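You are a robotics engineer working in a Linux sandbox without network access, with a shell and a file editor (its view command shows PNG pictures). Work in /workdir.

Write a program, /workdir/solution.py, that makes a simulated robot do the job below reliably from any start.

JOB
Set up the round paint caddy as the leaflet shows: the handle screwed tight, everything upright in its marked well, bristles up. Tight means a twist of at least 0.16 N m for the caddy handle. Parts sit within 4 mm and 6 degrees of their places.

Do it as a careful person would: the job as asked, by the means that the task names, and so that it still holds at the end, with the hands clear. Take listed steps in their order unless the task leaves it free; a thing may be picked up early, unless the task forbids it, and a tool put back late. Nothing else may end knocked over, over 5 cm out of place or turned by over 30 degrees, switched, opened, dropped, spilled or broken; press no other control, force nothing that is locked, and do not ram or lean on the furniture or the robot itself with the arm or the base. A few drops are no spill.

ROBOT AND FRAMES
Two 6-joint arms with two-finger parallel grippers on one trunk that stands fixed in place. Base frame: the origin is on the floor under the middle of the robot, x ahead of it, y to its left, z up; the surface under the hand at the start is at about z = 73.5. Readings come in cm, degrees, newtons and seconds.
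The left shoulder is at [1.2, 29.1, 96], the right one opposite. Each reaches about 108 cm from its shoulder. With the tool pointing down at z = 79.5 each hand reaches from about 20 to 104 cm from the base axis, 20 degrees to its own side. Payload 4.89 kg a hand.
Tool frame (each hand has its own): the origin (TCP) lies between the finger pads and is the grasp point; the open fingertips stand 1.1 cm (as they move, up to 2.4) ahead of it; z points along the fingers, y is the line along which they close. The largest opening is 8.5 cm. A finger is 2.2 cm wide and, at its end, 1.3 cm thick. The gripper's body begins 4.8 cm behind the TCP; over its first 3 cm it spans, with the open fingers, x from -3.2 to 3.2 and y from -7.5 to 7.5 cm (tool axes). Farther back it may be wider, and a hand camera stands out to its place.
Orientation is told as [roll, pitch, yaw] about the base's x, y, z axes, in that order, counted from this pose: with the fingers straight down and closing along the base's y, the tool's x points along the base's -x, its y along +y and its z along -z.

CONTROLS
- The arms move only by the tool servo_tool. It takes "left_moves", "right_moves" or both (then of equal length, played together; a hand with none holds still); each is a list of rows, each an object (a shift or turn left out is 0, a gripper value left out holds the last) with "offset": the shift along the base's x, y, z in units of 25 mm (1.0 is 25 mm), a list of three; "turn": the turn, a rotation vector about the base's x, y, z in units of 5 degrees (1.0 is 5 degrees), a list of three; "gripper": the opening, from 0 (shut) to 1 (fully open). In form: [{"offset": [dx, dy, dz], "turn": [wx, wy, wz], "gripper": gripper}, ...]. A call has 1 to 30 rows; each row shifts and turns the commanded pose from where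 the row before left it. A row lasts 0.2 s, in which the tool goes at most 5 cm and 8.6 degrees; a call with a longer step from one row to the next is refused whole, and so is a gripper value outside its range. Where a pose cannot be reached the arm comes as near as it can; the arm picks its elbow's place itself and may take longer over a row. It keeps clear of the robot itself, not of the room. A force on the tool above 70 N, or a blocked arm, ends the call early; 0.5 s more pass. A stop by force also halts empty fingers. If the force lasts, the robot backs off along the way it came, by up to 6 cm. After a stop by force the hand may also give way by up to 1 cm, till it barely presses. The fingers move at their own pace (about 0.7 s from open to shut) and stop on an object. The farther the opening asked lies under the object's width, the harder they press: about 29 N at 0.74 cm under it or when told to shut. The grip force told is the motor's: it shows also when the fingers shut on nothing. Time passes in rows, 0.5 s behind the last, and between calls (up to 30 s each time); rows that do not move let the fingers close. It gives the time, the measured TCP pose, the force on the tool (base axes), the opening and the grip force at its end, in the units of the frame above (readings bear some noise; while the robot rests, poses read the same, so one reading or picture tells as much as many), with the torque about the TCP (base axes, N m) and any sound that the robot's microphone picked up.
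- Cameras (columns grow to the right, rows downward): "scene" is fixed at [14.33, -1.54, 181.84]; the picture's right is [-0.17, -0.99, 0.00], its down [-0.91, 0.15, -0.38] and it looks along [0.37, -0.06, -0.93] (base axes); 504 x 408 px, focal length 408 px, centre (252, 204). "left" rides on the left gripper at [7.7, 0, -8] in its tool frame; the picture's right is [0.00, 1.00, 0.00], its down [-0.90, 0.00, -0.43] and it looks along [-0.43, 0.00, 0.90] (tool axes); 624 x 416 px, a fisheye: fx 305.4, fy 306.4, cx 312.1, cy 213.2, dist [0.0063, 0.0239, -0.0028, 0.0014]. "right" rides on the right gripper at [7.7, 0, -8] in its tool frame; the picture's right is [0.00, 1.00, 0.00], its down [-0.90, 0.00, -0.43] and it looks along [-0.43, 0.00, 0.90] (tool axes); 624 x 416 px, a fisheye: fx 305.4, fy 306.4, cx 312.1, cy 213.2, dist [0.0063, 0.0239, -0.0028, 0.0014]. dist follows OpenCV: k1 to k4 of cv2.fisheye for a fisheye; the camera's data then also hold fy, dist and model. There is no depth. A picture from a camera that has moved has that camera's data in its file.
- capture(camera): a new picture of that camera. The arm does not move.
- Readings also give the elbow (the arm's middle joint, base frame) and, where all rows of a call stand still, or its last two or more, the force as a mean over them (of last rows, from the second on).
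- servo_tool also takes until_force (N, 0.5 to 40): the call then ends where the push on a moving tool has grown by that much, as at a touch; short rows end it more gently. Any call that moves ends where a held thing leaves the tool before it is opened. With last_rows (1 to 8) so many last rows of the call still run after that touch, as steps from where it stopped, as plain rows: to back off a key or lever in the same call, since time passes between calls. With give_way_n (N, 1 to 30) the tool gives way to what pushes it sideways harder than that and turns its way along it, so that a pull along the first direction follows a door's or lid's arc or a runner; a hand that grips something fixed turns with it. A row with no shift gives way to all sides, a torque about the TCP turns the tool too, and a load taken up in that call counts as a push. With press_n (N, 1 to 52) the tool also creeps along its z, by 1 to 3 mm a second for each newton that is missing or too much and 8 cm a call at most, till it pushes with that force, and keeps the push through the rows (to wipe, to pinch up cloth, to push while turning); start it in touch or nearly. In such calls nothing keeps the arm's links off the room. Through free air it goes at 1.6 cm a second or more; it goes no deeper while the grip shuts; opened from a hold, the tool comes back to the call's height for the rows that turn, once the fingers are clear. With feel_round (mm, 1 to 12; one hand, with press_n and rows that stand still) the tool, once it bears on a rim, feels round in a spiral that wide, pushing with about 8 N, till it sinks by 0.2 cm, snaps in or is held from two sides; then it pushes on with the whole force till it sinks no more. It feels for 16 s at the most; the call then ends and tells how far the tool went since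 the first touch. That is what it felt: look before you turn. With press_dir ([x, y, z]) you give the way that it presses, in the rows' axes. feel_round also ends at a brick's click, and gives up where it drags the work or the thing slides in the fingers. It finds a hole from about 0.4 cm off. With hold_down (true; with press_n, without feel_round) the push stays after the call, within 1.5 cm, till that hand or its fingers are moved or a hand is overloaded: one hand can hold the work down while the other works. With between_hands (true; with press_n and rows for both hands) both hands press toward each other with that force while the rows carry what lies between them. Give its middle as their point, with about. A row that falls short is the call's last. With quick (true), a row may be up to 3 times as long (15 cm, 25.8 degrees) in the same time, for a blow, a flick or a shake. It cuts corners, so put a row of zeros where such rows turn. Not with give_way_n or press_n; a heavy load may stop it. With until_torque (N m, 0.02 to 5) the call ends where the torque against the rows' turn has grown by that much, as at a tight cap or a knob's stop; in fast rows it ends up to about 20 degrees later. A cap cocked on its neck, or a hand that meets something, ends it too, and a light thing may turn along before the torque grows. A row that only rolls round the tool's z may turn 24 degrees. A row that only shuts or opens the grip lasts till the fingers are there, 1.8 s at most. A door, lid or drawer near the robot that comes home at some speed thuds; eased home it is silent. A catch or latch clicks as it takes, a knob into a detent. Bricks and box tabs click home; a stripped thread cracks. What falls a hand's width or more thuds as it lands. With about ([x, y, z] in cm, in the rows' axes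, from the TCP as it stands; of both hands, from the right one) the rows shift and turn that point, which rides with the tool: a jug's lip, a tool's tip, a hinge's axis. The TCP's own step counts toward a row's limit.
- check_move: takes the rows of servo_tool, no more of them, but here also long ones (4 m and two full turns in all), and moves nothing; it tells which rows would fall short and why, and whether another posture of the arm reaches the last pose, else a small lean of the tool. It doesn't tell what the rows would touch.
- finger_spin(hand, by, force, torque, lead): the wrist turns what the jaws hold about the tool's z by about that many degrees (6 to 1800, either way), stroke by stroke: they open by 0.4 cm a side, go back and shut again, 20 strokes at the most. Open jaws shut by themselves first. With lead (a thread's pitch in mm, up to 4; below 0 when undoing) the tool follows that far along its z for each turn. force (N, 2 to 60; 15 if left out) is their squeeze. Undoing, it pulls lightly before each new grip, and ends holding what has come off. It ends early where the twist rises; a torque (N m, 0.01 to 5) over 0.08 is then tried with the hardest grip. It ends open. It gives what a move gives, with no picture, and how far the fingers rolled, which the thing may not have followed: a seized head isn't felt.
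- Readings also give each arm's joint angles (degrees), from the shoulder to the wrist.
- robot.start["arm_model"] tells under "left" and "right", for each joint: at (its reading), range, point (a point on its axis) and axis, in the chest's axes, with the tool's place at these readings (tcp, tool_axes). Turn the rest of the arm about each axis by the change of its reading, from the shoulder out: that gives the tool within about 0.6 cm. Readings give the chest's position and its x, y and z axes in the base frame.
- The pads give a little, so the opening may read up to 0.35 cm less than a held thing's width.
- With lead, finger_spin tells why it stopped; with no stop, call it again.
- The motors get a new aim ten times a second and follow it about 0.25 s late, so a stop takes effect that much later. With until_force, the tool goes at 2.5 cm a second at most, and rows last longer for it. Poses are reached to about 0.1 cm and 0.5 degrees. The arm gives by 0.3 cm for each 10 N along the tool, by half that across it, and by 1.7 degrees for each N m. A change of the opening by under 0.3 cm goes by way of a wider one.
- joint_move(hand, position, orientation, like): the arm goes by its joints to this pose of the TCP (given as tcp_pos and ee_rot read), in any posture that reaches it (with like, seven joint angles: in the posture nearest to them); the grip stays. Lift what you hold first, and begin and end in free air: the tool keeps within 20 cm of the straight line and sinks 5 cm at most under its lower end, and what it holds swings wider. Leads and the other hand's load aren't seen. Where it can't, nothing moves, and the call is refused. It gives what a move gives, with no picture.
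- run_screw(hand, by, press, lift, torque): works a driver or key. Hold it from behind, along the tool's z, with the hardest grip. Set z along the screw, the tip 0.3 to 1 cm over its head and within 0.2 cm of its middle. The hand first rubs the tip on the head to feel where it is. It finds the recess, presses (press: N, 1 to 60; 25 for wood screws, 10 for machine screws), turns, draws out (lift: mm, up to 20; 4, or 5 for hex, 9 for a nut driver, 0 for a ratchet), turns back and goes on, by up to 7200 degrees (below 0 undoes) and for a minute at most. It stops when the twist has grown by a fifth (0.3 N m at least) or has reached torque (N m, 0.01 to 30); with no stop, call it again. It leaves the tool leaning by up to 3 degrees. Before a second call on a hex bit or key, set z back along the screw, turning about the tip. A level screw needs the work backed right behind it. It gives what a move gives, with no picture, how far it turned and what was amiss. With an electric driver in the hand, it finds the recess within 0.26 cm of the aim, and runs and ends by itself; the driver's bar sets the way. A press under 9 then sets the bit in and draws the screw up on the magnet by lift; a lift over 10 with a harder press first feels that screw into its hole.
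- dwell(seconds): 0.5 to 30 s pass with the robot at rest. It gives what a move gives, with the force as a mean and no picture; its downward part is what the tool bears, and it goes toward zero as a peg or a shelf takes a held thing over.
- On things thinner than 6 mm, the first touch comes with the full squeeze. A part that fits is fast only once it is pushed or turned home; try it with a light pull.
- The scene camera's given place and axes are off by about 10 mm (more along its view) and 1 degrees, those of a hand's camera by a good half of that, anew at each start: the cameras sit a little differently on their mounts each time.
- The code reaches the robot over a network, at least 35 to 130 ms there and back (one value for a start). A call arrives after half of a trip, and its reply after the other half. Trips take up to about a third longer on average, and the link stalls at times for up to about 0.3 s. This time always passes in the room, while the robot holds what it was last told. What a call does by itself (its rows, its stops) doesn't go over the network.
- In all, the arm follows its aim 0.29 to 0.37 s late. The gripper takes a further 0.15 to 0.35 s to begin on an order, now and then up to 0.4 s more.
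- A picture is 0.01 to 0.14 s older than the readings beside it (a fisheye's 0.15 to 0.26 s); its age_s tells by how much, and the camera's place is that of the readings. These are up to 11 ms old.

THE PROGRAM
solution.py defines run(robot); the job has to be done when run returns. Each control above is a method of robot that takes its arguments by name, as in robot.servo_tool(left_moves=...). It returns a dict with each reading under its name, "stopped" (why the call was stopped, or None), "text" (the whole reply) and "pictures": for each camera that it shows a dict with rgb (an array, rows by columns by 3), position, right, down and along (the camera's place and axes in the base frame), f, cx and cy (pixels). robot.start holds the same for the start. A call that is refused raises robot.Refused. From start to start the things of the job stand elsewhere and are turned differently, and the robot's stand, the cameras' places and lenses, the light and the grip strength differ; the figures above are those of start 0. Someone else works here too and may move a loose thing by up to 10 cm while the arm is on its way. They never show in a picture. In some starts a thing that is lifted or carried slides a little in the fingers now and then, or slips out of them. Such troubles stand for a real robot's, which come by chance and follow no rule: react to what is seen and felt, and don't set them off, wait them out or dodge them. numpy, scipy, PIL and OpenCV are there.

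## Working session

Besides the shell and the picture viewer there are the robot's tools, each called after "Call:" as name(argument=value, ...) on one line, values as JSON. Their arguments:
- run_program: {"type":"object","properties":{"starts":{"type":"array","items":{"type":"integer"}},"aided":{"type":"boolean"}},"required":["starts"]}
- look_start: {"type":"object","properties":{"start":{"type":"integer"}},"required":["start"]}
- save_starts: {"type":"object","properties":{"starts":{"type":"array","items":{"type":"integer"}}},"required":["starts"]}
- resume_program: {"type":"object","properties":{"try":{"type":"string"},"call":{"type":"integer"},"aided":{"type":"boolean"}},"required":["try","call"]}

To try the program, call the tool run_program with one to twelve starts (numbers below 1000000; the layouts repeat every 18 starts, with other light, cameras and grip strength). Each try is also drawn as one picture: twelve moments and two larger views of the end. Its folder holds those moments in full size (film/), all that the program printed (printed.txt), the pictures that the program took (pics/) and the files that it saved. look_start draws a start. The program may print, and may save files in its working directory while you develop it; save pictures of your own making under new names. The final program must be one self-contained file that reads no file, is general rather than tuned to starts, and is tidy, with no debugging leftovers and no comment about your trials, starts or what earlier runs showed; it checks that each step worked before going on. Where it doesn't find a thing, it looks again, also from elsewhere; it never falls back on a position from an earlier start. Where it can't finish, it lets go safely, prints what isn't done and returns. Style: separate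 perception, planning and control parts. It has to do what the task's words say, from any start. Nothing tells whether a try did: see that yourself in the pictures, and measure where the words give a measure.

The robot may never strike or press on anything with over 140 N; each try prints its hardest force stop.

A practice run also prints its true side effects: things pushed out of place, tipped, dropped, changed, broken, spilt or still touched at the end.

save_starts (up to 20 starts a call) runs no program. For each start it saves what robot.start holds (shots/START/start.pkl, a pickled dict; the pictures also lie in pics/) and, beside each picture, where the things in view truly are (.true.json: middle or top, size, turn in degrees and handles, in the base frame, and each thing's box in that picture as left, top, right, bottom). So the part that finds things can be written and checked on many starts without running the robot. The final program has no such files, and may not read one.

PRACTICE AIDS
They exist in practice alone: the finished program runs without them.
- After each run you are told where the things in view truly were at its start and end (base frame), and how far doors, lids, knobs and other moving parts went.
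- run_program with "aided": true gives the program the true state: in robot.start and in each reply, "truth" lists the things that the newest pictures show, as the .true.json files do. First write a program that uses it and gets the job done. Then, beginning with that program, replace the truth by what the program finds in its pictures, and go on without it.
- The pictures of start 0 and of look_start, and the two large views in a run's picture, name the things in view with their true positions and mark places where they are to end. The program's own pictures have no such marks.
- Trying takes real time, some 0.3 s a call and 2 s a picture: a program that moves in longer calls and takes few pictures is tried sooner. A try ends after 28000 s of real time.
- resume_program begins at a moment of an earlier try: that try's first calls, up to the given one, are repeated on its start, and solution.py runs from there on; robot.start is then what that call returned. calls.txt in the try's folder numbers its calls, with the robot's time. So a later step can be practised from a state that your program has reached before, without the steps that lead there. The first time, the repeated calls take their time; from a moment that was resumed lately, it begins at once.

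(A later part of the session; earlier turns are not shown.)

```bash
cd /workdir && cat src/p3a_robot.py src/p3b_skills.py
```

```text
# ======================================================================================
# Control: moves and readings
# ======================================================================================

ROW_SHIFT, ROW_TURN, MOST_ROWS = 2.5, 5.0, 30


class Arm:
    """One arm. It keeps count of the commanded pose, from which the robot counts each row."""

    def __init__(self, body, hand):
        self.body, self.hand = body, hand
        self.mount = np.zeros(6)
        self.aim = self.tool
        self.hold = None            # on the part that it carries
        self.imprint = None         # how its own camera saw that part when the hold was last known

    def reading(self, name):
        return np.array(self.body.state[f"{self.hand}_{name}"], float)

    @property
    def tool(self):
        angles = Rotation.from_euler("xyz", self.reading("ee_rot"), degrees=True)
        return Pose(self.reading("tcp_pos"), angles.as_matrix() @ FINGERS_DOWN)

    @property
    def opening(self):
        return float(self.reading("opening"))

    def carried(self):
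        """The part in the fingers, as solids in the room."""
        return [solid.moved(self.tool @ self.hold.held) for solid in self.hold.part.solids()] if self.hold else []

    def play(self, rows, **options):
        """Plays rows. Gives the reason if the robot stopped early."""
        stopped = None
        while rows and not stopped:
            stopped = self.body.call("servo_tool", **{f"{self.hand}_moves": rows[:MOST_ROWS]}, **options)
            rows = rows[MOST_ROWS:]
        if not stopped and length(self.tool.place - self.aim.place) > 1.2:
            stopped = "the arm fell short"
        if stopped or not same_pose(self.tool, self.aim, 0.25):
            self.aim = self.tool
        return stopped

    def rows_to(self, goal, stride):
        """Rows for a straight way that begins and ends gently; `stride` is the longest row."""
        way = [self.aim] + sweep(self.hand, self.aim, goal)
        turned = sum(length(turn_vector(b.axes @ a.axes.T)) for a, b in zip(way, way[1:]))
        count = max(length(goal.place - self.aim.place) / stride, turned / min(7.5, 3.0 * stride))
        speeds = np.ones(1) if count < 0.5 else np.r_[0.4, np.ones(int(np.ceil(count - 0.8))), 0.4]
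        rows = []
        for pose in sweep(self.hand, self.aim, goal, np.cumsum(speeds) / speeds.sum()):
            rows.append({"offset": ((pose.place - self.aim.place) / ROW_SHIFT).tolist(),
                         "turn": (turn_vector(pose.axes @ self.aim.axes.T) / ROW_TURN).tolist()})
            self.aim = pose
        return rows

    def move(self, *goals, stride=4.0, opening=None, **options):
        """Goes through the goals, pausing at each corner. Gives the reason if the robot stopped early."""
        rows = [row for goal in goals for row in self.rows_to(goal, stride) + [{}]][:-1]
        if opening is not None:
            rows[0]["gripper"] = opening / FULL_OPENING
        return self.play(rows, **options)

    def settle(self, goal, point=(0.0, 0.0, 0.0)):
        """Moves to a goal in free air and corrects until a point that rides with the tool is in its place."""
        for _ in range(4):
            if length(self.tool @ point - goal @ point) < 0.07 and angle_between(self.tool.x, goal.x) < 0.8:
                self.aim = goal
                return
            self.aim = self.tool
            self.move(goal, stride=1.5)

    def grip(self, opening):
        self.play([{"gripper": float(np.clip(opening / FULL_OPENING, 0.0, 1.0))}])

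    def screw(self, angle, torque):
        """Screws what is between the fingers in or, with an angle below 0, out, until the twist rises to the torque.
        Gives whether it did, and how far the fingers rolled."""
        rolled = 0.0
        for _ in range(6):
            by = float(np.copysign(min(abs(angle) - rolled, 1800.0), angle))
            self.body.call("finger_spin", hand=self.hand, by=by, force=20.0, torque=torque, lead=float(np.sign(angle)))
            self.aim, rolled = self.tool, rolled + abs(self.body.state["fingers rolled"])
            tight = "rose to the torque" in self.body.state["text"]
            if tight or rolled > abs(angle) - 30.0:
                break
        return tight, rolled

    def look(self):
        self.body.call("dwell", seconds=0.5)
        picture = self.body.robot.capture(camera=self.hand)["pictures"][self.hand]
        other = self.body.arms[OTHER[self.hand]]
        other_hand = [solid.moved(other.tool) for solid in hand_solids(other.opening)]
        return View(picture, self.hand, self.tool, self.opening, self.mount, other_hand)


class Body:
    """The robot with its latest readings."""

    def __init__(self, robot):
        self.robot, self.state = robot, robot.start
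        self.arms = {hand: Arm(self, hand) for hand in HANDS}

    def call(self, control, **arguments):
        try:
            self.state = getattr(self.robot, control)(**arguments)
        except self.robot.Refused as refusal:
            for arm in self.arms.values():
                arm.aim = arm.tool
            raise Trouble(f"{control} was refused: {refusal}") from refusal
        return self.state["stopped"]


# ======================================================================================
# Control: skills
# ======================================================================================

SCREWING_TORQUE = 0.22              # N m; tight is 0.16
THREAD_TURN = 1450.0                # from where the handle's thread takes until it is home
NUDGES = [np.zeros(3)] + [heading(angle) * size for size, angles in (
    (0.0, [0]), (0.17, [0, 180, 90, 270]), (0.3, [45, 225, 135, 315])) for angle in angles]


class Worker:
    """Moves the arms among the things of a scene, and keeps the scene up to date."""

    def __init__(self, body, scene):
        self.arms, self.scene = body.arms, scene
        self.table_colours = {}
        self.lost_at = {}           # part: the place at which it was lost

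    def other(self, arm):
        return self.arms[OTHER[arm.hand]]

    # ---- looking

    def balance(self, view):
        scene = self.scene
        blockers = scene.blockers() + view.other_hand + self.arms[view.hand].carried()
        colour = table_colour(view, table_points(scene.corner, scene.caddy, 1.5), blockers)
        if colour is not None:
            self.table_colours[view.hand] = colour
        if view.hand in self.table_colours:
            view.balance(self.table_colours[view.hand])
        return view

    def look(self, arm):
        return self.balance(arm.look())

    def look_around(self, target, count, distance=30.0):
        """Pictures of a place from several sides, taken with the free hand that is nearer to it."""
        views = []
        for hand in sorted(HANDS, key=lambda hand: -SIDE[hand] * target[1]):
            arm = self.arms[hand]
            if not arm.hold and len(views) < count:
                self.park(self.other(arm))
                sights = [(yaw, dip) for dip in (62, 80, 45) for yaw in (0, 50, -50, 95, -95)]
                for tool in vantages(hand, target, sights, distance, self.obstacles(arm)):
                    if len(views) < count and self.way(arm, tool, FULL_OPENING):
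                        self.travel(arm, tool, FULL_OPENING)
                        views.append(self.look(arm))
        return views

    # ---- moving

    def obstacles(self, arm):
        other = self.other(arm)
        return (self.scene.things() + self.scene.supports() + arm_solids(other.hand, other.tool, other.opening)
                + other.carried())

    def way(self, arm, goal, opening):
        """The corners of a clear way to the goal, or None."""
        avoid = [] if arm.hold and not self.scene.missing else [self.scene.headroom()]
        terms = (opening, self.obstacles(arm), avoid, arm.hold.load if arm.hold else None)
        way = route(arm.hand, arm.aim, goal, *terms)
        for stop in (Pose((52.0, SIDE[arm.hand] * 25.0, 110.0), FINGERS_DOWN), parked(arm.hand)):
            if not way:
                legs = route(arm.hand, arm.aim, stop, *terms), route(arm.hand, stop, goal, *terms)
                way = legs[0] + legs[1] if all(legs) else None
        return way

    def travel(self, arm, goal, opening=None):
        way = self.way(arm, goal, arm.opening if opening is None else opening)
        if not way:
            raise Trouble(f"the {arm.hand} hand has no clear way")
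        corners = [b for a, b in zip([arm.aim] + way, way) if not same_pose(a, b)]
        self.go(arm, *(corners or [goal]), stride=2.5 if arm.hold else 4.0, opening=opening)

    def go(self, arm, *goals, **options):
        stopped = arm.move(*goals, **options)
        self.check_load(arm)
        if stopped:
            raise Trouble(f"the {arm.hand} hand was stopped: {stopped}")

    def park(self, arm):
        if not arm.hold and not same_pose(arm.aim, parked(arm.hand), 1.0):
            self.travel(arm, parked(arm.hand))

    # ---- holding

    def check_load(self, arm):
        if arm.hold and arm.opening < 0.3:
            part, pose = arm.hold.part, arm.tool @ arm.hold.held
            arm.hold = None
            self.lose(part, pose @ (Z * part.height / 2))
            raise Trouble(f"the {part.name} slipped out of the fingers")

    def lose(self, part, place):
        self.scene.forget(part)
        self.scene.missing.add(part)
        self.lost_at[part] = place

    def close_on(self, arm, hold):
        """Comes in along the fingers and shuts them on a part. It backs out if they meet anything else."""
        standoff = hold.tool.drawn_back(STANDOFF)
        arm.settle(standoff)
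        arm.move(hold.tool.drawn_back(0.8), stride=0.5, until_force=4.0)
        if length(arm.tool.place - hold.tool.place) < 1.1:
            arm.settle(hold.tool.drawn_back(0.8))
            arm.move(hold.tool, stride=0.2, until_force=4.0)
        if length(arm.tool.place - hold.tool.place) < 0.35:
            arm.grip(0.0)
            if max(0.3, hold.width - 0.6) < arm.opening < hold.width + 0.4:
                arm.hold = Hold(arm.hand, hold.part, hold.pose, arm.tool)
                return
            arm.grip(hold.opening)
        arm.move(standoff, stride=1.5)
        raise Trouble(f"the fingers did not get hold of the {hold.part.name}")

    def release(self, arm, hold):
        """Lets go of a part and backs away from it."""
        arm.grip(hold.opening)
        arm.hold = None
        self.go(arm, arm.aim.drawn_back(STANDOFF), stride=1.5)

    def imprint(self, arm, view):
        return Imprint(view, arm.hold.load, self.scene.blockers() + view.other_hand)

    def has_slid(self, arm, view):
        return arm.imprint.differs(self.imprint(arm, view))

    def measure_load(self, arm, side_view):
        """Finds anew how a part sits in the fingers, from the hand's own picture and one from the side."""
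        hold, view = arm.hold, self.look(arm)
        held, share = locate_held([view, side_view], hold.part, view.tool, hold.held, self.scene.blockers())
        if share < 0.35:
            raise Trouble(f"the {hold.part.name} cannot be made out in the fingers")
        arm.hold = Hold(arm.hand, hold.part, view.tool @ held, view.tool)
        arm.imprint = self.imprint(arm, view)

    def follow_slide(self, arm, view):
        """Finds anew how the load sits in the fingers after it has slid."""
        part, pose = arm.hold.part, view.tool @ arm.hold.held
        sunk = sinkage(view, part, pose, self.scene.blockers())
        if sunk is None or sunk < 0.15:
            return self.show_load(arm)
        arm.hold = Hold(arm.hand, part, pose.shifted(-sunk * Z), view.tool)
        arm.imprint = self.imprint(arm, view)

    def show_load(self, arm):
        """Lets the other hand look at the load from the side."""
        other = self.other(arm)
        shown, watching = plan_showing(self.scene, arm.hold)
        self.travel(arm, shown)
        self.travel(other, watching, FULL_OPENING)
        self.measure_load(arm, self.look(other))
        self.park(other)

    # ---- the steps of a transfer

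    def pick(self, plan):
        arm, part, scene = self.arms[plan.hand], plan.part, self.scene
        self.park(self.other(arm))
        self.travel(arm, plan.tool.drawn_back(STANDOFF), plan.opening)
        missed = set(scene.missing)
        recheck(scene, [self.look(arm)], part)
        for gone in scene.missing - missed:
            if length(scene.loose[gone].place - plan.pose.place) < 25.0:
                raise Trouble(f"the {gone.name} is no longer where it was")
        pose = scene.loose[part]
        hold = Hold(arm.hand, part, pose, pose @ plan.pose.inverse() @ plan.tool)
        if not best_hold(scene, [hold]):
            raise Trouble(f"there is no room for the fingers at the {part.name}")
        try:
            self.close_on(arm, hold)
        except Trouble:
            scene.doubt(part)
            scene.failed_picks.append(hold.tool)
            raise
        scene.forget(part)
        arm.imprint = self.imprint(arm, self.look(arm))
        self.go(arm, lifted(scene, hold), stride=0.6)

    def pass_over(self, giver):
        """Passes a brush to the other hand. Gives that arm."""
        taker, meeting = self.other(giver), plan_meeting(self.scene, giver.hold)
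        if not meeting:
            raise Trouble(f"the {giver.hold.part.name} cannot be passed to the other hand")
        give, take = meeting
        self.travel(giver, give.tool)
        self.travel(taker, take.tool.drawn_back(STANDOFF), take.opening)
        self.measure_load(giver, self.look(taker))
        pose = giver.tool @ giver.hold.held
        self.close_on(taker, Hold(taker.hand, take.part, pose, pose @ give.pose.inverse() @ take.tool))
        giver.grip(4.5)
        giver.hold = None
        self.go(giver, giver.aim.drawn_back(STANDOFF + 1.5), stride=1.5)
        self.check_load(taker)
        self.measure_load(taker, self.look(giver))
        self.park(giver)
        return taker

    def set_down(self, arm, pose):
        part = arm.hold.part
        for _ in range(4):
            place = setting_down(self.scene, arm.hold, pose)
            if not place:
                raise Trouble(f"the {part.name} cannot be set down there")
            self.travel(arm, place.tool.shifted(Z * HOVER))
            view = self.look(arm)
            if part.is_brush or not self.has_slid(arm, view):
                break
            self.follow_slide(arm, view)
        arm.move(place.tool.shifted(-0.2 * Z), stride=0.15, until_force=3.0)
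        self.check_load(arm)
        self.scene.note(part, pose)
        self.release(arm, place)
        recheck(self.scene, [self.look(arm)], part)

    def hover_over_seat(self, arm):
        """Brings the load over its seat, and makes sure of where both are. Gives the hold at the seat."""
        scene = self.scene
        for _ in range(8):
            place = seating(scene, arm.hold)
            if not place:
                break
            self.travel(arm, lifted(scene, place))
            view = self.look(arm)
            before = scene.caddy
            if not track_caddy(scene, view, arm.carried()):
                self.find_caddy()
            elif self.has_slid(arm, view):
                self.follow_slide(arm, view)
            else:
                return arm.hold.at(scene.caddy @ before.inverse() @ place.pose)
        raise Trouble(f"the {arm.hold.part.name} cannot be brought over its place")

    def find_caddy(self):
        if not relocate_caddy(self.scene, self.look_around(self.scene.caddy.place, 3, 36.0)):
            raise Trouble("the caddy cannot be found again")
        for arm in self.arms.values():
            self.park(arm)

    def lower(self, arm, seat, depth):
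        """Lowers the load gently through the last `depth` to the tool pose `seat`. Gives how far above it it ends."""
        arm.settle(seat.shifted(Z * (depth + 0.5)), arm.hold.held.place)
        rows = arm.rows_to(seat.shifted(Z * (depth - 0.6)), 0.1) + arm.rows_to(seat, 0.25 if depth > 2.0 else 0.1)
        stopped, left = arm.play(rows, until_force=3.0), depth
        while stopped and 0.25 < (arm.tool.place - seat.place)[2] < left - 0.35:
            left = (arm.tool.place - seat.place)[2]
            stopped = arm.move(arm.aim.at_height(seat.place[2]), stride=0.15, until_force=4.0)
        self.check_load(arm)
        return (arm.tool.place - seat.place)[2]

    def insert(self, arm):
        """Lowers the load into its well or onto the stud. Where it bears on the rim or gives way in the fingers,
        it is lifted and tried anew."""
        part = arm.hold.part
        depth = STUD_HEIGHT if part is HANDLE else WELL_DEPTH
        for attempt, nudge in enumerate(NUDGES):
            enough = 0.85 if part is HANDLE else 2.4 if attempt else 1.2
            if attempt == 2:
                self.show_load(arm)
            place = self.hover_over_seat(arm)
            above = self.lower(arm, place.tool.shifted(nudge @ place.pose.axes.T), depth)
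            if above < enough and not self.has_slid(arm, self.look(arm)):
                return place
            self.go(arm, lifted(self.scene, place), stride=1.0)
        raise Trouble(f"the {part.name} does not go into its place")

    def screw_in(self, arm):
        """Screws the handle tight. If it binds before it can be home, it is unscrewed and taken off."""
        hold, place = arm.hold, self.insert(arm)
        arm.hold = None
        tight, rolled = arm.screw(3.0 * THREAD_TURN, SCREWING_TORQUE)
        if tight and rolled < THREAD_TURN / 3.0:
            arm.screw(-rolled - 360.0, 2.0 * SCREWING_TORQUE)
            arm.grip(0.0)
            arm.hold = hold
            self.go(arm, arm.aim.shifted(Z * (STUD_HEIGHT + HOVER)), stride=0.4, until_force=8.0)
            raise Trouble("the handle binds on its thread")
        self.scene.note_seated(HANDLE)
        self.go(arm, Pose(arm.aim.place, place.tool.axes).drawn_back(STANDOFF), stride=2.0)
        if not tight:
            self.lose(HANDLE, self.scene.caddy.place)
            raise Trouble("the handle does not get tight")

    def seat(self, arm):
        """Puts the load in its well, lets go, and looks whether it sits there."""
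        part, place = arm.hold.part, self.insert(arm)
        self.scene.note_seated(part)
        self.release(arm, place)
        if not sits_well(self.scene, [self.look(arm)], part):
            self.scene.doubt(part)

    def straighten(self, part, pose):
        """Takes a brush that leans in its well by the head, and lets it go upright."""
        holds = [hold for hand in HANDS for hold in taking_holds(self.scene, part, hand)]
        if holds:
            place = min(holds, key=lambda hold: hold.cost)
            arm = self.arms[place.hand]
            leaning = place.at(Pose(pose.place, turn_onto(Z, pose.z) @ place.pose.axes).at_height(place.pose.place[2]))
            self.park(self.other(arm))
            self.travel(arm, leaning.tool.drawn_back(STANDOFF), leaning.opening)
            self.close_on(arm, leaning)
            arm.move(place.tool.shifted(0.05 * Z), stride=0.1, until_force=8.0)
            self.release(arm, place)

    def put_away(self, arm):
        """Leaves the load on bare table."""
        self.park(self.other(arm))
        for pose in resting_poses(self.scene, arm.hold.part):
            if arm.hold and setting_down(self.scene, arm.hold, pose):
                try:
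                    self.set_down(arm, pose)
                except Trouble as trouble:
                    print(f"Setting down: {trouble}.")
        if arm.hold:
            self.let_down(arm)

    def let_down(self, arm):
        """Lowers a load that cannot be set down properly onto bare table, turned as it is, and lets go at the touch."""
        hold, turned = arm.hold, Pose(axes=arm.aim.axes)
        middle = turned @ hold.held @ (Z * hold.part.height / 2)
        lowest = (turned @ np.vstack([hold.load, hand_points(round(hold.opening, 1))]))[:, 2].min()
        for pose in resting_poses(self.scene, hold.part):
            spot = pose @ (Z * hold.part.height / 2)
            above = turned.shifted(spot - middle).at_height(TABLE_Z + HOVER - lowest)
            if self.way(arm, above, hold.opening):
                self.travel(arm, above)
                arm.move(above.shifted(-Z * (HOVER + 0.2)), stride=0.15, until_force=3.0)
                self.lose(hold.part, spot)
                return self.release(arm, hold)
        raise Trouble(f"there is no safe place to leave the {hold.part.name}")
```

```bash
cd /workdir && cat src/p4_job.py; cat dev.py; cat /tmp/a.py
```

```text
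# ======================================================================================
# The job
# ======================================================================================

OVERVIEWS = (((-4, 27, 36), 0, 84), ((-24, 20, 32), 0, 58), ((-22, 42, 34), 0, 62))
CLOSE_UPS = (((-11, 0, 20), 0, 60), ((-8, -10, 24), 60, 58), ((-8, 10, 24), -60, 58))
MOST_LEAN = 2.6                     # of a brush in its well; with more, its middle is near 4 mm from its place


def survey_poses(hand, caddy, sights):
    """Tool poses for sights that are given for the left camera: its place from the caddy, its yaw and its dip."""
    mirror = np.array([1.0, SIDE[hand], 1.0])
    for offset, yaw, dip in sights:
        tool = camera_pose(caddy.place + offset * mirror, yaw * SIDE[hand], dip)
        inward = unit((BASE_AXIS * mirror - tool.place) * (1.0, 1.0, 0.0)) * np.sign(posture(hand, tool).stretch - 50.0)
        nearer = (tool.shifted(inward * distance) for distance in np.arange(0.0, 20.0, 2.0))
        yield from [tool for tool in nearer if strain(hand, tool) < np.inf][:1]


def first_look(body):
    """Finds the caddy and the table from above the things. Gives the scene and the pictures."""
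    for arm in body.arms.values():
        arm.move(arm.aim.at_height(max(arm.aim.place[2], 107.0)), parked(arm.hand), opening=FULL_OPENING)
    arm, views = body.arms["left"], []
    for place in ((52, 8, 114), (52, -14, 114), (46, 26, 116), (58, -2, 120)):
        arm.move(camera_pose(place, 0, 68))
        views.append(arm.look())
        caddy, match = spot_caddy(views[-1:], (42, -35), (98, 35))
        if match > 0.5:
            for tool in survey_poses("left", caddy, OVERVIEWS):
                arm.move(tool)
                views.append(arm.look())
            corner, contrast = find_corner(views, caddy)
            if contrast > 0.08:
                return Scene(corner, caddy), views
    raise Trouble("the caddy and the table's edges cannot be made out")


def survey(body):
    """Looks at the table with both hands, calibrates their cameras on the caddy and finds the parts."""
    scene, views = first_look(body)
    worker = Worker(body, scene)
    for count, (hand, sights) in enumerate((("left", CLOSE_UPS), ("right", OVERVIEWS[::-1] + CLOSE_UPS)), 1):
        arm = worker.arms[hand]
        worker.park(worker.other(arm))
        for tool in survey_poses(hand, scene.caddy, sights):
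            if worker.way(arm, tool, FULL_OPENING):
                worker.travel(arm, tool)
                views.append(arm.look())
        scene.caddy, share = fit_caddy(views, scene.caddy, calibrate=HANDS[:count], reaches=(20, 14, 8, 5, 3, 2))
    if share < 0.6:
        raise Trouble("the caddy does not look the same in all pictures")
    scene.corner = find_corner([view for view in views if view.hand == "left"], scene.caddy)[0]
    views = [worker.balance(view) for view in views]
    find_missing(scene, views)
    recheck(scene, views)
    scene.note_rest()
    return worker


def seek(worker, part):
    """Looks for a missing part around where it was last, then over the whole table. Gives whether it was found."""
    scene = worker.scene
    places = [scene.corner @ (16.0, y, 3.0) for y in (-60.0, -88.0, -32.0, -108.0, -12.0)]
    last = scene.middle(part) if part in scene.loose else worker.lost_at.get(part)
    if last is not None:
        near = np.r_[last[:2], TABLE_Z + 3.0]
        places = [near] + sorted(places, key=lambda place: length(place - near))
    for place, distance in [(place, 30.0) for place in places] + [(place, 24.0) for place in places[:2]]:
        views = worker.look_around(place, 4, distance)
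        if part is not HANDLE and sits_well(scene, views, part):
            scene.note_seated(part)
        else:
            recheck(scene, views)
            find_missing(scene, views, part.kind, place)
        if part not in scene.missing:
            return True
    return False


def transfer(worker, part):
    """Takes a part, and seats it or sets it down where it can be taken better."""
    plan = plan_transfer(worker.scene, part)
    if not plan:
        worker.scene.doubt(part)
        raise Trouble(f"no hand can take the {part.name} where it is")
    pick, resting = plan
    worker.pick(pick)
    arm = worker.arms[pick.hand]
    if resting:
        worker.set_down(arm, resting)
    elif part is HANDLE:
        worker.screw_in(arm)
    else:
        worker.seat(worker.pass_over(arm) if part.is_brush else arm)


def empty_hands(worker):
    for arm in worker.arms.values():
        if arm.hold:
            worker.put_away(arm)


def install(worker, part):
    """Brings one part to its place, whatever happens to it on the way. What has gone missing is sought first,
    since it may stand in the hand's way."""
    scene, not_found = worker.scene, set()
    for _ in range(24):
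        if part in scene.seated or part in not_found:
            break
        try:
            empty_hands(worker)
            lost = [other for other in PARTS if other in scene.missing - not_found]
            if not lost:
                transfer(worker, part)
            elif not seek(worker, lost[0]):
                not_found.add(lost[0])
        except Trouble as trouble:
            print(f"Trying again: {trouble}.")
    if part not in scene.seated:
        raise Trouble(f"the {part.name} {'cannot be found' if part in not_found else 'cannot be put in its place'}")


def inspect(worker):
    """Looks the caddy over from several sides. Parts that do not sit in their wells are doubted, and brushes that
    lean are straightened. Gives whether all was well."""
    scene = worker.scene
    views = worker.look_around(scene.caddy.place + 3.0 * Z, 5, 32.0)
    poses = {part: seat_fit(scene, views, part) for part in PARTS[1:]}
    for part, pose in poses.items():
        if not in_seat(scene, part, pose):
            scene.doubt(part)
    leaning = [part for part in BRUSHES if part in scene.seated and angle_between(poses[part].z, Z) > MOST_LEAN]
    for part in leaning:
        try:
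            worker.straighten(part, poses[part])
        except Trouble as trouble:
            print(f"Straightening: {trouble}.")
    return not leaning and not scene.missing


def run(robot):
    body, worker = Body(robot), None
    try:
        worker = survey(body)
        for _ in range(5):
            for part in PARTS:
                install(worker, part)
            if inspect(worker):
                break
    except Trouble as trouble:
        print(f"Giving up: {trouble}.")
    if worker:
        try:
            empty_hands(worker)
            for arm in body.arms.values():
                worker.park(arm)
        except Trouble as trouble:
            print(f"The hands could not be parked: {trouble}.")
    undone = [part.name for part in PARTS if not worker or part not in worker.scene.seated]
    print(f"Not done: {', '.join(undone)}." if undone else "The caddy is set up.")


import resource, pickle, sys, time, traceback
np.set_printoptions(precision=2, suppress=True, linewidth=200)
LOG = open('log.txt', 'w'); VIEWS = []; STATE = {'n': 0}
def log(*a):
    print(f"[{STATE['n']}]", *a, file=LOG); LOG.flush()
def pk(p): return None if p is None else (p.place, p.axes)
def truth_of(part):
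    return next((t for t in STATE.get('truth', []) if all(w in t['name'] for w in part.name.split())), None)
def tr(part):
    t = truth_of(part); return '' if not t else f"TRUE {t['centre']} tilt {t['tilt']} yaw {t['yaw']}"
def rd(arm):
    return f"{arm.hand[0]} {arm.tool.place} {arm.reading('ee_rot')} F{arm.reading('wrist_force')} o{arm.opening}"
def wrap(owner, name, after=None, before=None):
    f = getattr(owner, name) if not isinstance(owner, dict) else owner[name]
    def g(*a, **k):
        if before: before(*a, **k)
        r = f(*a, **k)
        if after: after(r, *a, **k)
        return r
    owner.__setitem__(name, g) if isinstance(owner, dict) else setattr(owner, name, g)
G = globals()
def _call(r, body, control, **k):
    STATE['n'] += 1; STATE['body'] = body
    if body.state['clock'] > STATE.get('t0', 0) + STATE.get('limit', 2400): raise SystemError('too long')
    if 'truth' in body.state: STATE['truth'] = body.state['truth']
    snd = [l for l in body.state['text'].split('\n') if 'sound' in l.lower() or 'hear' in l.lower()]
    if r or snd or control == 'finger_spin':
        hand = k.get('hand') or ('left' if 'left_moves' in k else 'right')
        log('  stop', control, str(r)[:70], snd, rd(body.arms[hand]), {q: body.state[q] for q in body.state if 'roll' in q} if control == 'finger_spin' else '')
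wrap(Body, 'call', _call)
def dump(): pickle.dump(dict(mounts={h: a.mount for h, a in STATE['body'].arms.items()}, views=VIEWS), open('log.pkl', 'wb'))
def _look(view, arm):
    STATE['n'] += 1; w = STATE.get('worker'); sc = w and w.scene
    view.index = len(VIEWS); VIEWS.append(dict(tag=sys._getframe(3).f_code.co_name, n=STATE['n'], hand=view.hand, tool=pk(view.tool), opening=view.opening, gain=view.gain, truth=STATE.get('truth'),
        picture=dict(position=view.nominal.place, right=view.nominal.x, down=view.nominal.y, along=view.nominal.z, f=view.focal[0], fy=view.focal[1], cx=view.centre[0], cy=view.centre[1], dist=view.distortion),
        holds={h: (a.hold.part.name, pk(a.hold.held), pk(a.tool)) for h, a in arm.body.arms.items() if a.hold}, other=(pk(arm.body.arms[OTHER[arm.hand]].tool), arm.body.arms[OTHER[arm.hand]].opening),
        scene=sc and dict(corner=pk(sc.corner), caddy=pk(sc.caddy), rails=[(pk(r.pose), r.half) for r in sc.rails], loose={p.name: pk(q) for p, q in sc.loose.items()}, seated=[p.name for p in sc.seated], missing=[p.name for p in sc.missing])))
    dump()
wrap(View, 'balance', lambda r, v, c: hasattr(v, 'index') and VIEWS[v.index].update(gain=v.gain))
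wrap(Arm, 'look', _look)
wrap(Worker, '__init__', lambda r, w, *a: STATE.update(worker=w))
def ix(views): return 'v' + ','.join(str(v.index) for v in views)
def mid(part, pose): return pose @ (Z * part.height / 2)
wrap(G, 'plan_transfer', lambda r, sc, p: r and log('PLAN', p.name, '' if r[0].part is p else 'CLEAR ' + r[0].part.name, r[0].hand, 'lean %.0f cost %.1f' % (angle_between(r[0].held.z, -Z), r[0].cost), 'relay %s' % r[1].place if r[1] else '', 't', STATE['body'].state['clock'], 'cpu %.0f mem %d' % (time.process_time(), resource.getrusage(0).ru_maxrss / 1000), time.strftime('%H:%M')))
wrap(G, 'refit', lambda r, views, part, *a: STATE['q'].update({part: 'q %.2f' % r[1]}))
def _recheck(r, sc, views, wanted=None):
    log(' recheck', ix(views), 'missing', [p.name for p in sc.missing], *(() if not wanted else (mid(wanted, sc.loose[wanted]), 'moved', sc.loose[wanted].place - STATE['was'], STATE['q'][wanted], tr(wanted))))
wrap(G, 'recheck', _recheck, lambda sc, views, wanted=None: STATE.update(was=wanted and sc.loose[wanted].place))
wrap(G, 'support', lambda r, views, part, pose, share, bl: STATE.setdefault('q', {}).update({part: 'sh %.2f pr %.2f' % (share, presence(views, part, pose, bl))}))
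wrap(G, 'find_missing', lambda r, sc, views, *a: log(' find_missing', ix(views), 'missing', [p.name for p in sc.missing], {p.name: (mid(p, sc.loose[p]).round(1).tolist(), round(sc.loose[p].z[2], 2)) for p in STATE['miss'] if p not in sc.missing and len(STATE['miss']) < 12}), lambda sc, *a: STATE.update(miss=set(sc.missing)))
wrap(G, 'fit_caddy', lambda r, views, caddy, *a, **k: (r[1] < 0.9 or len(views) > 1 or length(r[0].place - caddy.place) > 0.15) and log(' caddy', ix(views), r[0].place[:2], '%.2f' % bearing(r[0].x), 'share %.2f' % r[1]))
def _held(r, views, part, tool, held, slack, blockers=None):
    log('  held', ix(views), slack if blockers is not None else 'LOCATE', 'foot', r[0].place, 'd', r[0].place - held.place, 'swing %.1f' % turn_vector(turn_onto(held.z, r[0].z))[1], 'share %.2f' % r[1], 'mid', mid(part, tool @ held), mid(part, tool @ r[0]), tr(part))
wrap(Imprint, 'differs', lambda r, *a: r and log('  SLID'))
wrap(G, 'locate_held', _held)
wrap(G, 'sinkage', lambda r, v, p, pose, bl: log('  sinkage', ix([v]), r, STATE['q'][p], mid(p, pose), tr(p)))
wrap(G, 'seat_fit', lambda r, sc, views, p: log(' seat', p.name, ix(views), r and (r.place - (sc.caddy @ seat_of(p)).place, 'lean %.1f' % angle_between(r.z, Z)), STATE['q'][p], mid(p, sc.caddy @ seat_of(p)), tr(p)))
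wrap(Worker, 'lower', lambda r, w, arm, seat, depth: log(' lower left %.2f' % r, 'err', arm.tool @ arm.hold.held.place - seat @ arm.hold.held.place, rd(arm)))
wrap(Worker, 'close_on', lambda r, w, arm, hold: log(' grip', rd(arm), 'width %.2f' % hold.width, 'err', hold.tool.inverse() @ arm.tool.place))
for _n in ('show_load', 'put_away', 'screw_in', 'find_caddy', 'pass_over', 'set_down', 'straighten', 'let_down'):
    wrap(Worker, _n, None, lambda *a, _n=_n: log(_n.upper()))
_print = print
def print(*a, **k):
    _print(*a, **k)
    if 'file' not in k: log('>>>', *a)
_run = run
def run(robot):
    try: _run(robot)
    except BaseException: log(traceback.format_exc()); raise
    finally:
        log('END t', STATE['body'].state['clock'], 'cpu %.0f' % time.process_time())
        dump()
exec(open('/workdir/off.py').read())
import time
CASES=[('021_start6','flake pot',(23,27)),('021_start5','narrow brush',(63,77,91,105,114,129)),('021_start6','silver glitter',(57,)),('021_start5','base coat jar',(33,)),('021_start5','silver metallic',(52,)),('021_start8','caddy handle',(20,)),('021_start8','mixing beaker',(34,)),('021_start14','fine brush',(67,)),('018_start12','gold glitter',(91,95)),('018_start11','mixing beaker',(35,))]
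for run,name,starts in CASES:
  R=Run('runs/'+run); part=BYNAME[name]
  for s in starts:
    V=[R.view(i) for i in range(s,s+4)]; sc=R.scene(s); sc.forget(part); sc.missing={part}; t=time.time()
    T=[q for v in R.V[s:s+5] for q in (v['truth'] or []) if all(w in q['name'] for w in part.name.split())][-1]
    blockers=sc.blockers(); filled=furniture(sc.corner,part.is_brush)[1:]+sc.parts(sc.missing)+sc.supports()[:1]; oe=s==129
    z=TABLE_Z+(part.radius if oe or not part.is_brush else BRUSH_HALF_THICK)
    G=guess_by_outline(V,part,sc.corner@(-3,-115,0),sc.corner@(44,3,0),z,filled,6,oe); print(run,name,s,T['centre'],T['yaw'],'%.1fs'%(time.time()-t))
    for g in G:
        pose,share=examine(V,part,g,blockers)
        if share>0.45 or g is G[0]: print('    ',G.index(g),g@(Z*part.height/2),pose@(Z*part.height/2),pose.z,'sh %.2f'%share,'lk %.2f'%likeness(V,part,pose.place[None],pose.z[None],blockers,oe)[0],'pr %.2f'%presence(V,part,pose,blockers))
```

```bash
cd /workdir && cat ed.py off.py dbg.py && cat t.py
```

```text
def sub(p,a,b):
    p='/workdir/src/'+p if '/' not in p else p
    import glob; p=glob.glob(p+'*')[0]
    s=open(p).read(); assert s.count(a)==1,(p,s.count(a),a); open(p,'w').write(s.replace(a,b))
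def between(p,a,b,new):
    import glob; p=glob.glob('/workdir/src/'+p+'*')[0]; s=open(p).read(); i=s.index(a); j=s.index(b,i) if b else len(s); open(p,'w').write(s[:i]+new+s[j:])
"""offline helpers"""
import glob,pickle,lay,vz,sys
src=''.join(open(f).read() for f in sorted(glob.glob('/workdir/src/p[0-2]*.py')))
exec(compile(src,'src','exec'))
np.set_printoptions(precision=2, suppress=True, linewidth=160)
def load(run):
    d=pickle.load(open(run+'/log.pkl','rb')); V=[]
    for v in d['views']:
        m=d['mounts'][v['hand']] if 'mounts' in d else v['mount']
        w=View(v['picture'],v['hand'],Pose(*v['tool']),v['opening'],m); w.tag=v['tag']; w.gain=v['gain']; w.extra=v.get('extra'); V.append(w)
    d['V']=V; d['start']=int(run.split('start')[1].strip('/')); d['T']=lay.things(d['start']%18)
    if 'caddy' in d: d['caddy']=Pose(*d['caddy'])
    return d
def true_pose(T,part):
    t=next(t for k,t in T.items() if all(w in k for w in part.name.split()))
    if part.is_brush:
        a=heading(t['yaw']-90); return Pose(np.array(t['centre'])-8.4*a,axes_from(a,np.cross(a,Z)))
    return Pose(t['centre'][:2]+[TABLE_Z])
def crop(view,c,size,res=0.05,up=Z):
    cam=view.camera().place; n=unit(cam-c); u=unit(np.cross(up,n)); w=np.cross(u,n)
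    a,b=np.meshgrid(np.arange(-size[0]/2,size[0]/2,res),np.arange(-size[1]/2,size[1]/2,res))
    m=view.project(c+a[...,None]*u+b[...,None]*w).astype(np.float32)
    return cv2.remap(view.rgb.astype(np.uint8),m[...,0],m[...,1],cv2.INTER_CUBIC)
SURV=sorted(glob.glob('/workdir/runs/010_*'))+['/workdir/runs/009_start1']
def prep(d):
    d['corner'],d['contrast']=find_corner([v for v in d['V'][:7]],d['caddy'])
    pts=table_points(d['corner'],d['caddy'],1.5); bl=[rod(d['caddy'].place,d['caddy'].place-4.4*Z,13.2)]
    for v in d['V']:
        c=table_colour(v,pts,bl)
        last=c if c is not None else last; v.balance(last)
    d['P']={p:true_pose(d['T'],p) for p in PARTS}
    return d
def blockers_of(d,but=None):
    return [rod(d['caddy'].place,d['caddy'].place-4.4*Z,13.2)]+[s.moved(P) for p,P in d['P'].items() if p is not but for s in p.solids()]
CORN={}
def true_scene(L):
    T=lay.things(L); c=T['round paint caddy']; caddy=caddy_pose(*c['centre'][:2],c['yaw'])
    corner=Pose(pickle.load(open('/workdir/corners.pkl','rb'))[L])
    sc=Scene(corner,caddy)
    for p in PARTS: sc.note(p,true_pose(T,p))
    sc.note_rest(); return sc
BYNAME={p.name:p for p in PARTS}
class Run:
    """runs >= 012: R=Run('runs/012_start0'); R.view(i), R.scene(i), R.file(i), R.hold(i,hand)"""
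    def __init__(s,run):
        s.d=pickle.load(open(run+'/log.pkl','rb')); s.F=[f for f in sorted(glob.glob(run+'/pics/*.png'),key=lambda f:int(f.split('/')[-1].split('_')[0])) if '/000_' not in f]; s.V=s.d['views']
    def file(s,i): return s.F[i]
    def view(s,i):
        v=s.V[i]; pic=dict(v['picture'],rgb=cv2.imread(s.F[i])[...,::-1].copy()); o=Pose(*v['other'][0])
        w=View(pic,v['hand'],Pose(*v['tool']),v['opening'],s.d['mounts'][v['hand']],[q.moved(o) for q in hand_solids(v['other'][1])]); w.gain=v['gain']; w.index=i; return w
    def scene(s,i):
        e=s.V[i]['scene']; sc=Scene(Pose(*e['corner']),Pose(*e['caddy'])); sc.loose={BYNAME[k]:Pose(*q) for k,q in e['loose'].items()}
        sc.seated={BYNAME[k] for k in e['seated']}; sc.missing={BYNAME[k] for k in e['missing']}; sc.rails=[Solid(Pose(*a),b) for a,b in e['rails']]; return sc
    def hold(s,i,hand):
        n,h,t=s.V[i]['holds'][hand]; t=Pose(*t); return Hold(hand,BYNAME[n],t@Pose(*h),t)
"""dbg.py run part first count : why a search fails"""
exec(open('/workdir/off.py').read())
R=Run('runs/'+sys.argv[1]); part=BYNAME[sys.argv[2]]; s=int(sys.argv[3]); n=int(sys.argv[4]); V=[R.view(i) for i in range(s,s+n)]; sc=R.scene(s); sc.missing.add(part)
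T=[q for v in R.V[s:s+n+2] for q in (v['truth'] or []) if all(w in q['name'] for w in part.name.split())]; c=np.array(T[-1]['centre']); print('TRUE',c,T[-1]['tilt'],T[-1]['yaw'])
blockers=sc.blockers(); standing=sc.parts(sc.missing); filled=furniture(sc.corner,part.is_brush)+standing
for rank,(spots,directions,on_edge) in enumerate(stances(sc,part,c if len(sys.argv)>5 else None)):
    for solid in filled: spots=spots[solid.distance(spots)>0.2]
    for g in guess_poses(V,part,spots,directions,4,on_edge):
        g0=g
        if rank==1 and not part.is_brush: g=aligned(V,part,g,blockers)
        pose,share=examine(V,part,g,blockers)
        print(rank,g0@(Z*part.height/2),g0.z,pose@(Z*part.height/2),pose.z,'sh %.2f'%share,'lk %.2f'%likeness(V,part,pose.place[None],pose.z[None],blockers,on_edge)[0],'pr %.2f'%presence(V,part,pose,blockers),'gap %.2f %.2f'%(gap(axis_points(part,pose),filled),gap(pose@surface_of(part),sc.supports())))
w=part.height+8
cv2.imwrite('v/a.png',np.hstack([crop(v,c,(w,w),w/300) for v in V])[...,::-1])
exec(open('off.py').read())
import time
from multiprocessing import Pool
def f(r):
    cv2.setNumThreads(1); t=time.time()
    d=prep(load(r)); V=d['V'][:13]
    sc=Scene(d['corner'],d['caddy']); find_missing(sc,V); t1=time.time()-t; recheck(sc,V)
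    return f"{d['start']} {t1:.0f} {time.time()-t:.0f}s "+' '.join('MISS' if p in sc.missing else f"{np.linalg.norm(sc.loose[p].place-d['P'][p].place):.2f}" for p in PARTS)+' | '+' '.join(f"{wrong_paint(V,p,d['P'][p],sc.blockers([p])):.2f}" for p in VESSELS[3:])+' | '+' '.join(f"{sc.loose[p].place[2]:.2f},{sc.loose[p].z[2]:.2f}" for p in BRUSHES if p in sc.loose)
print('\n'.join(Pool(2).map(f,SURV)))
```

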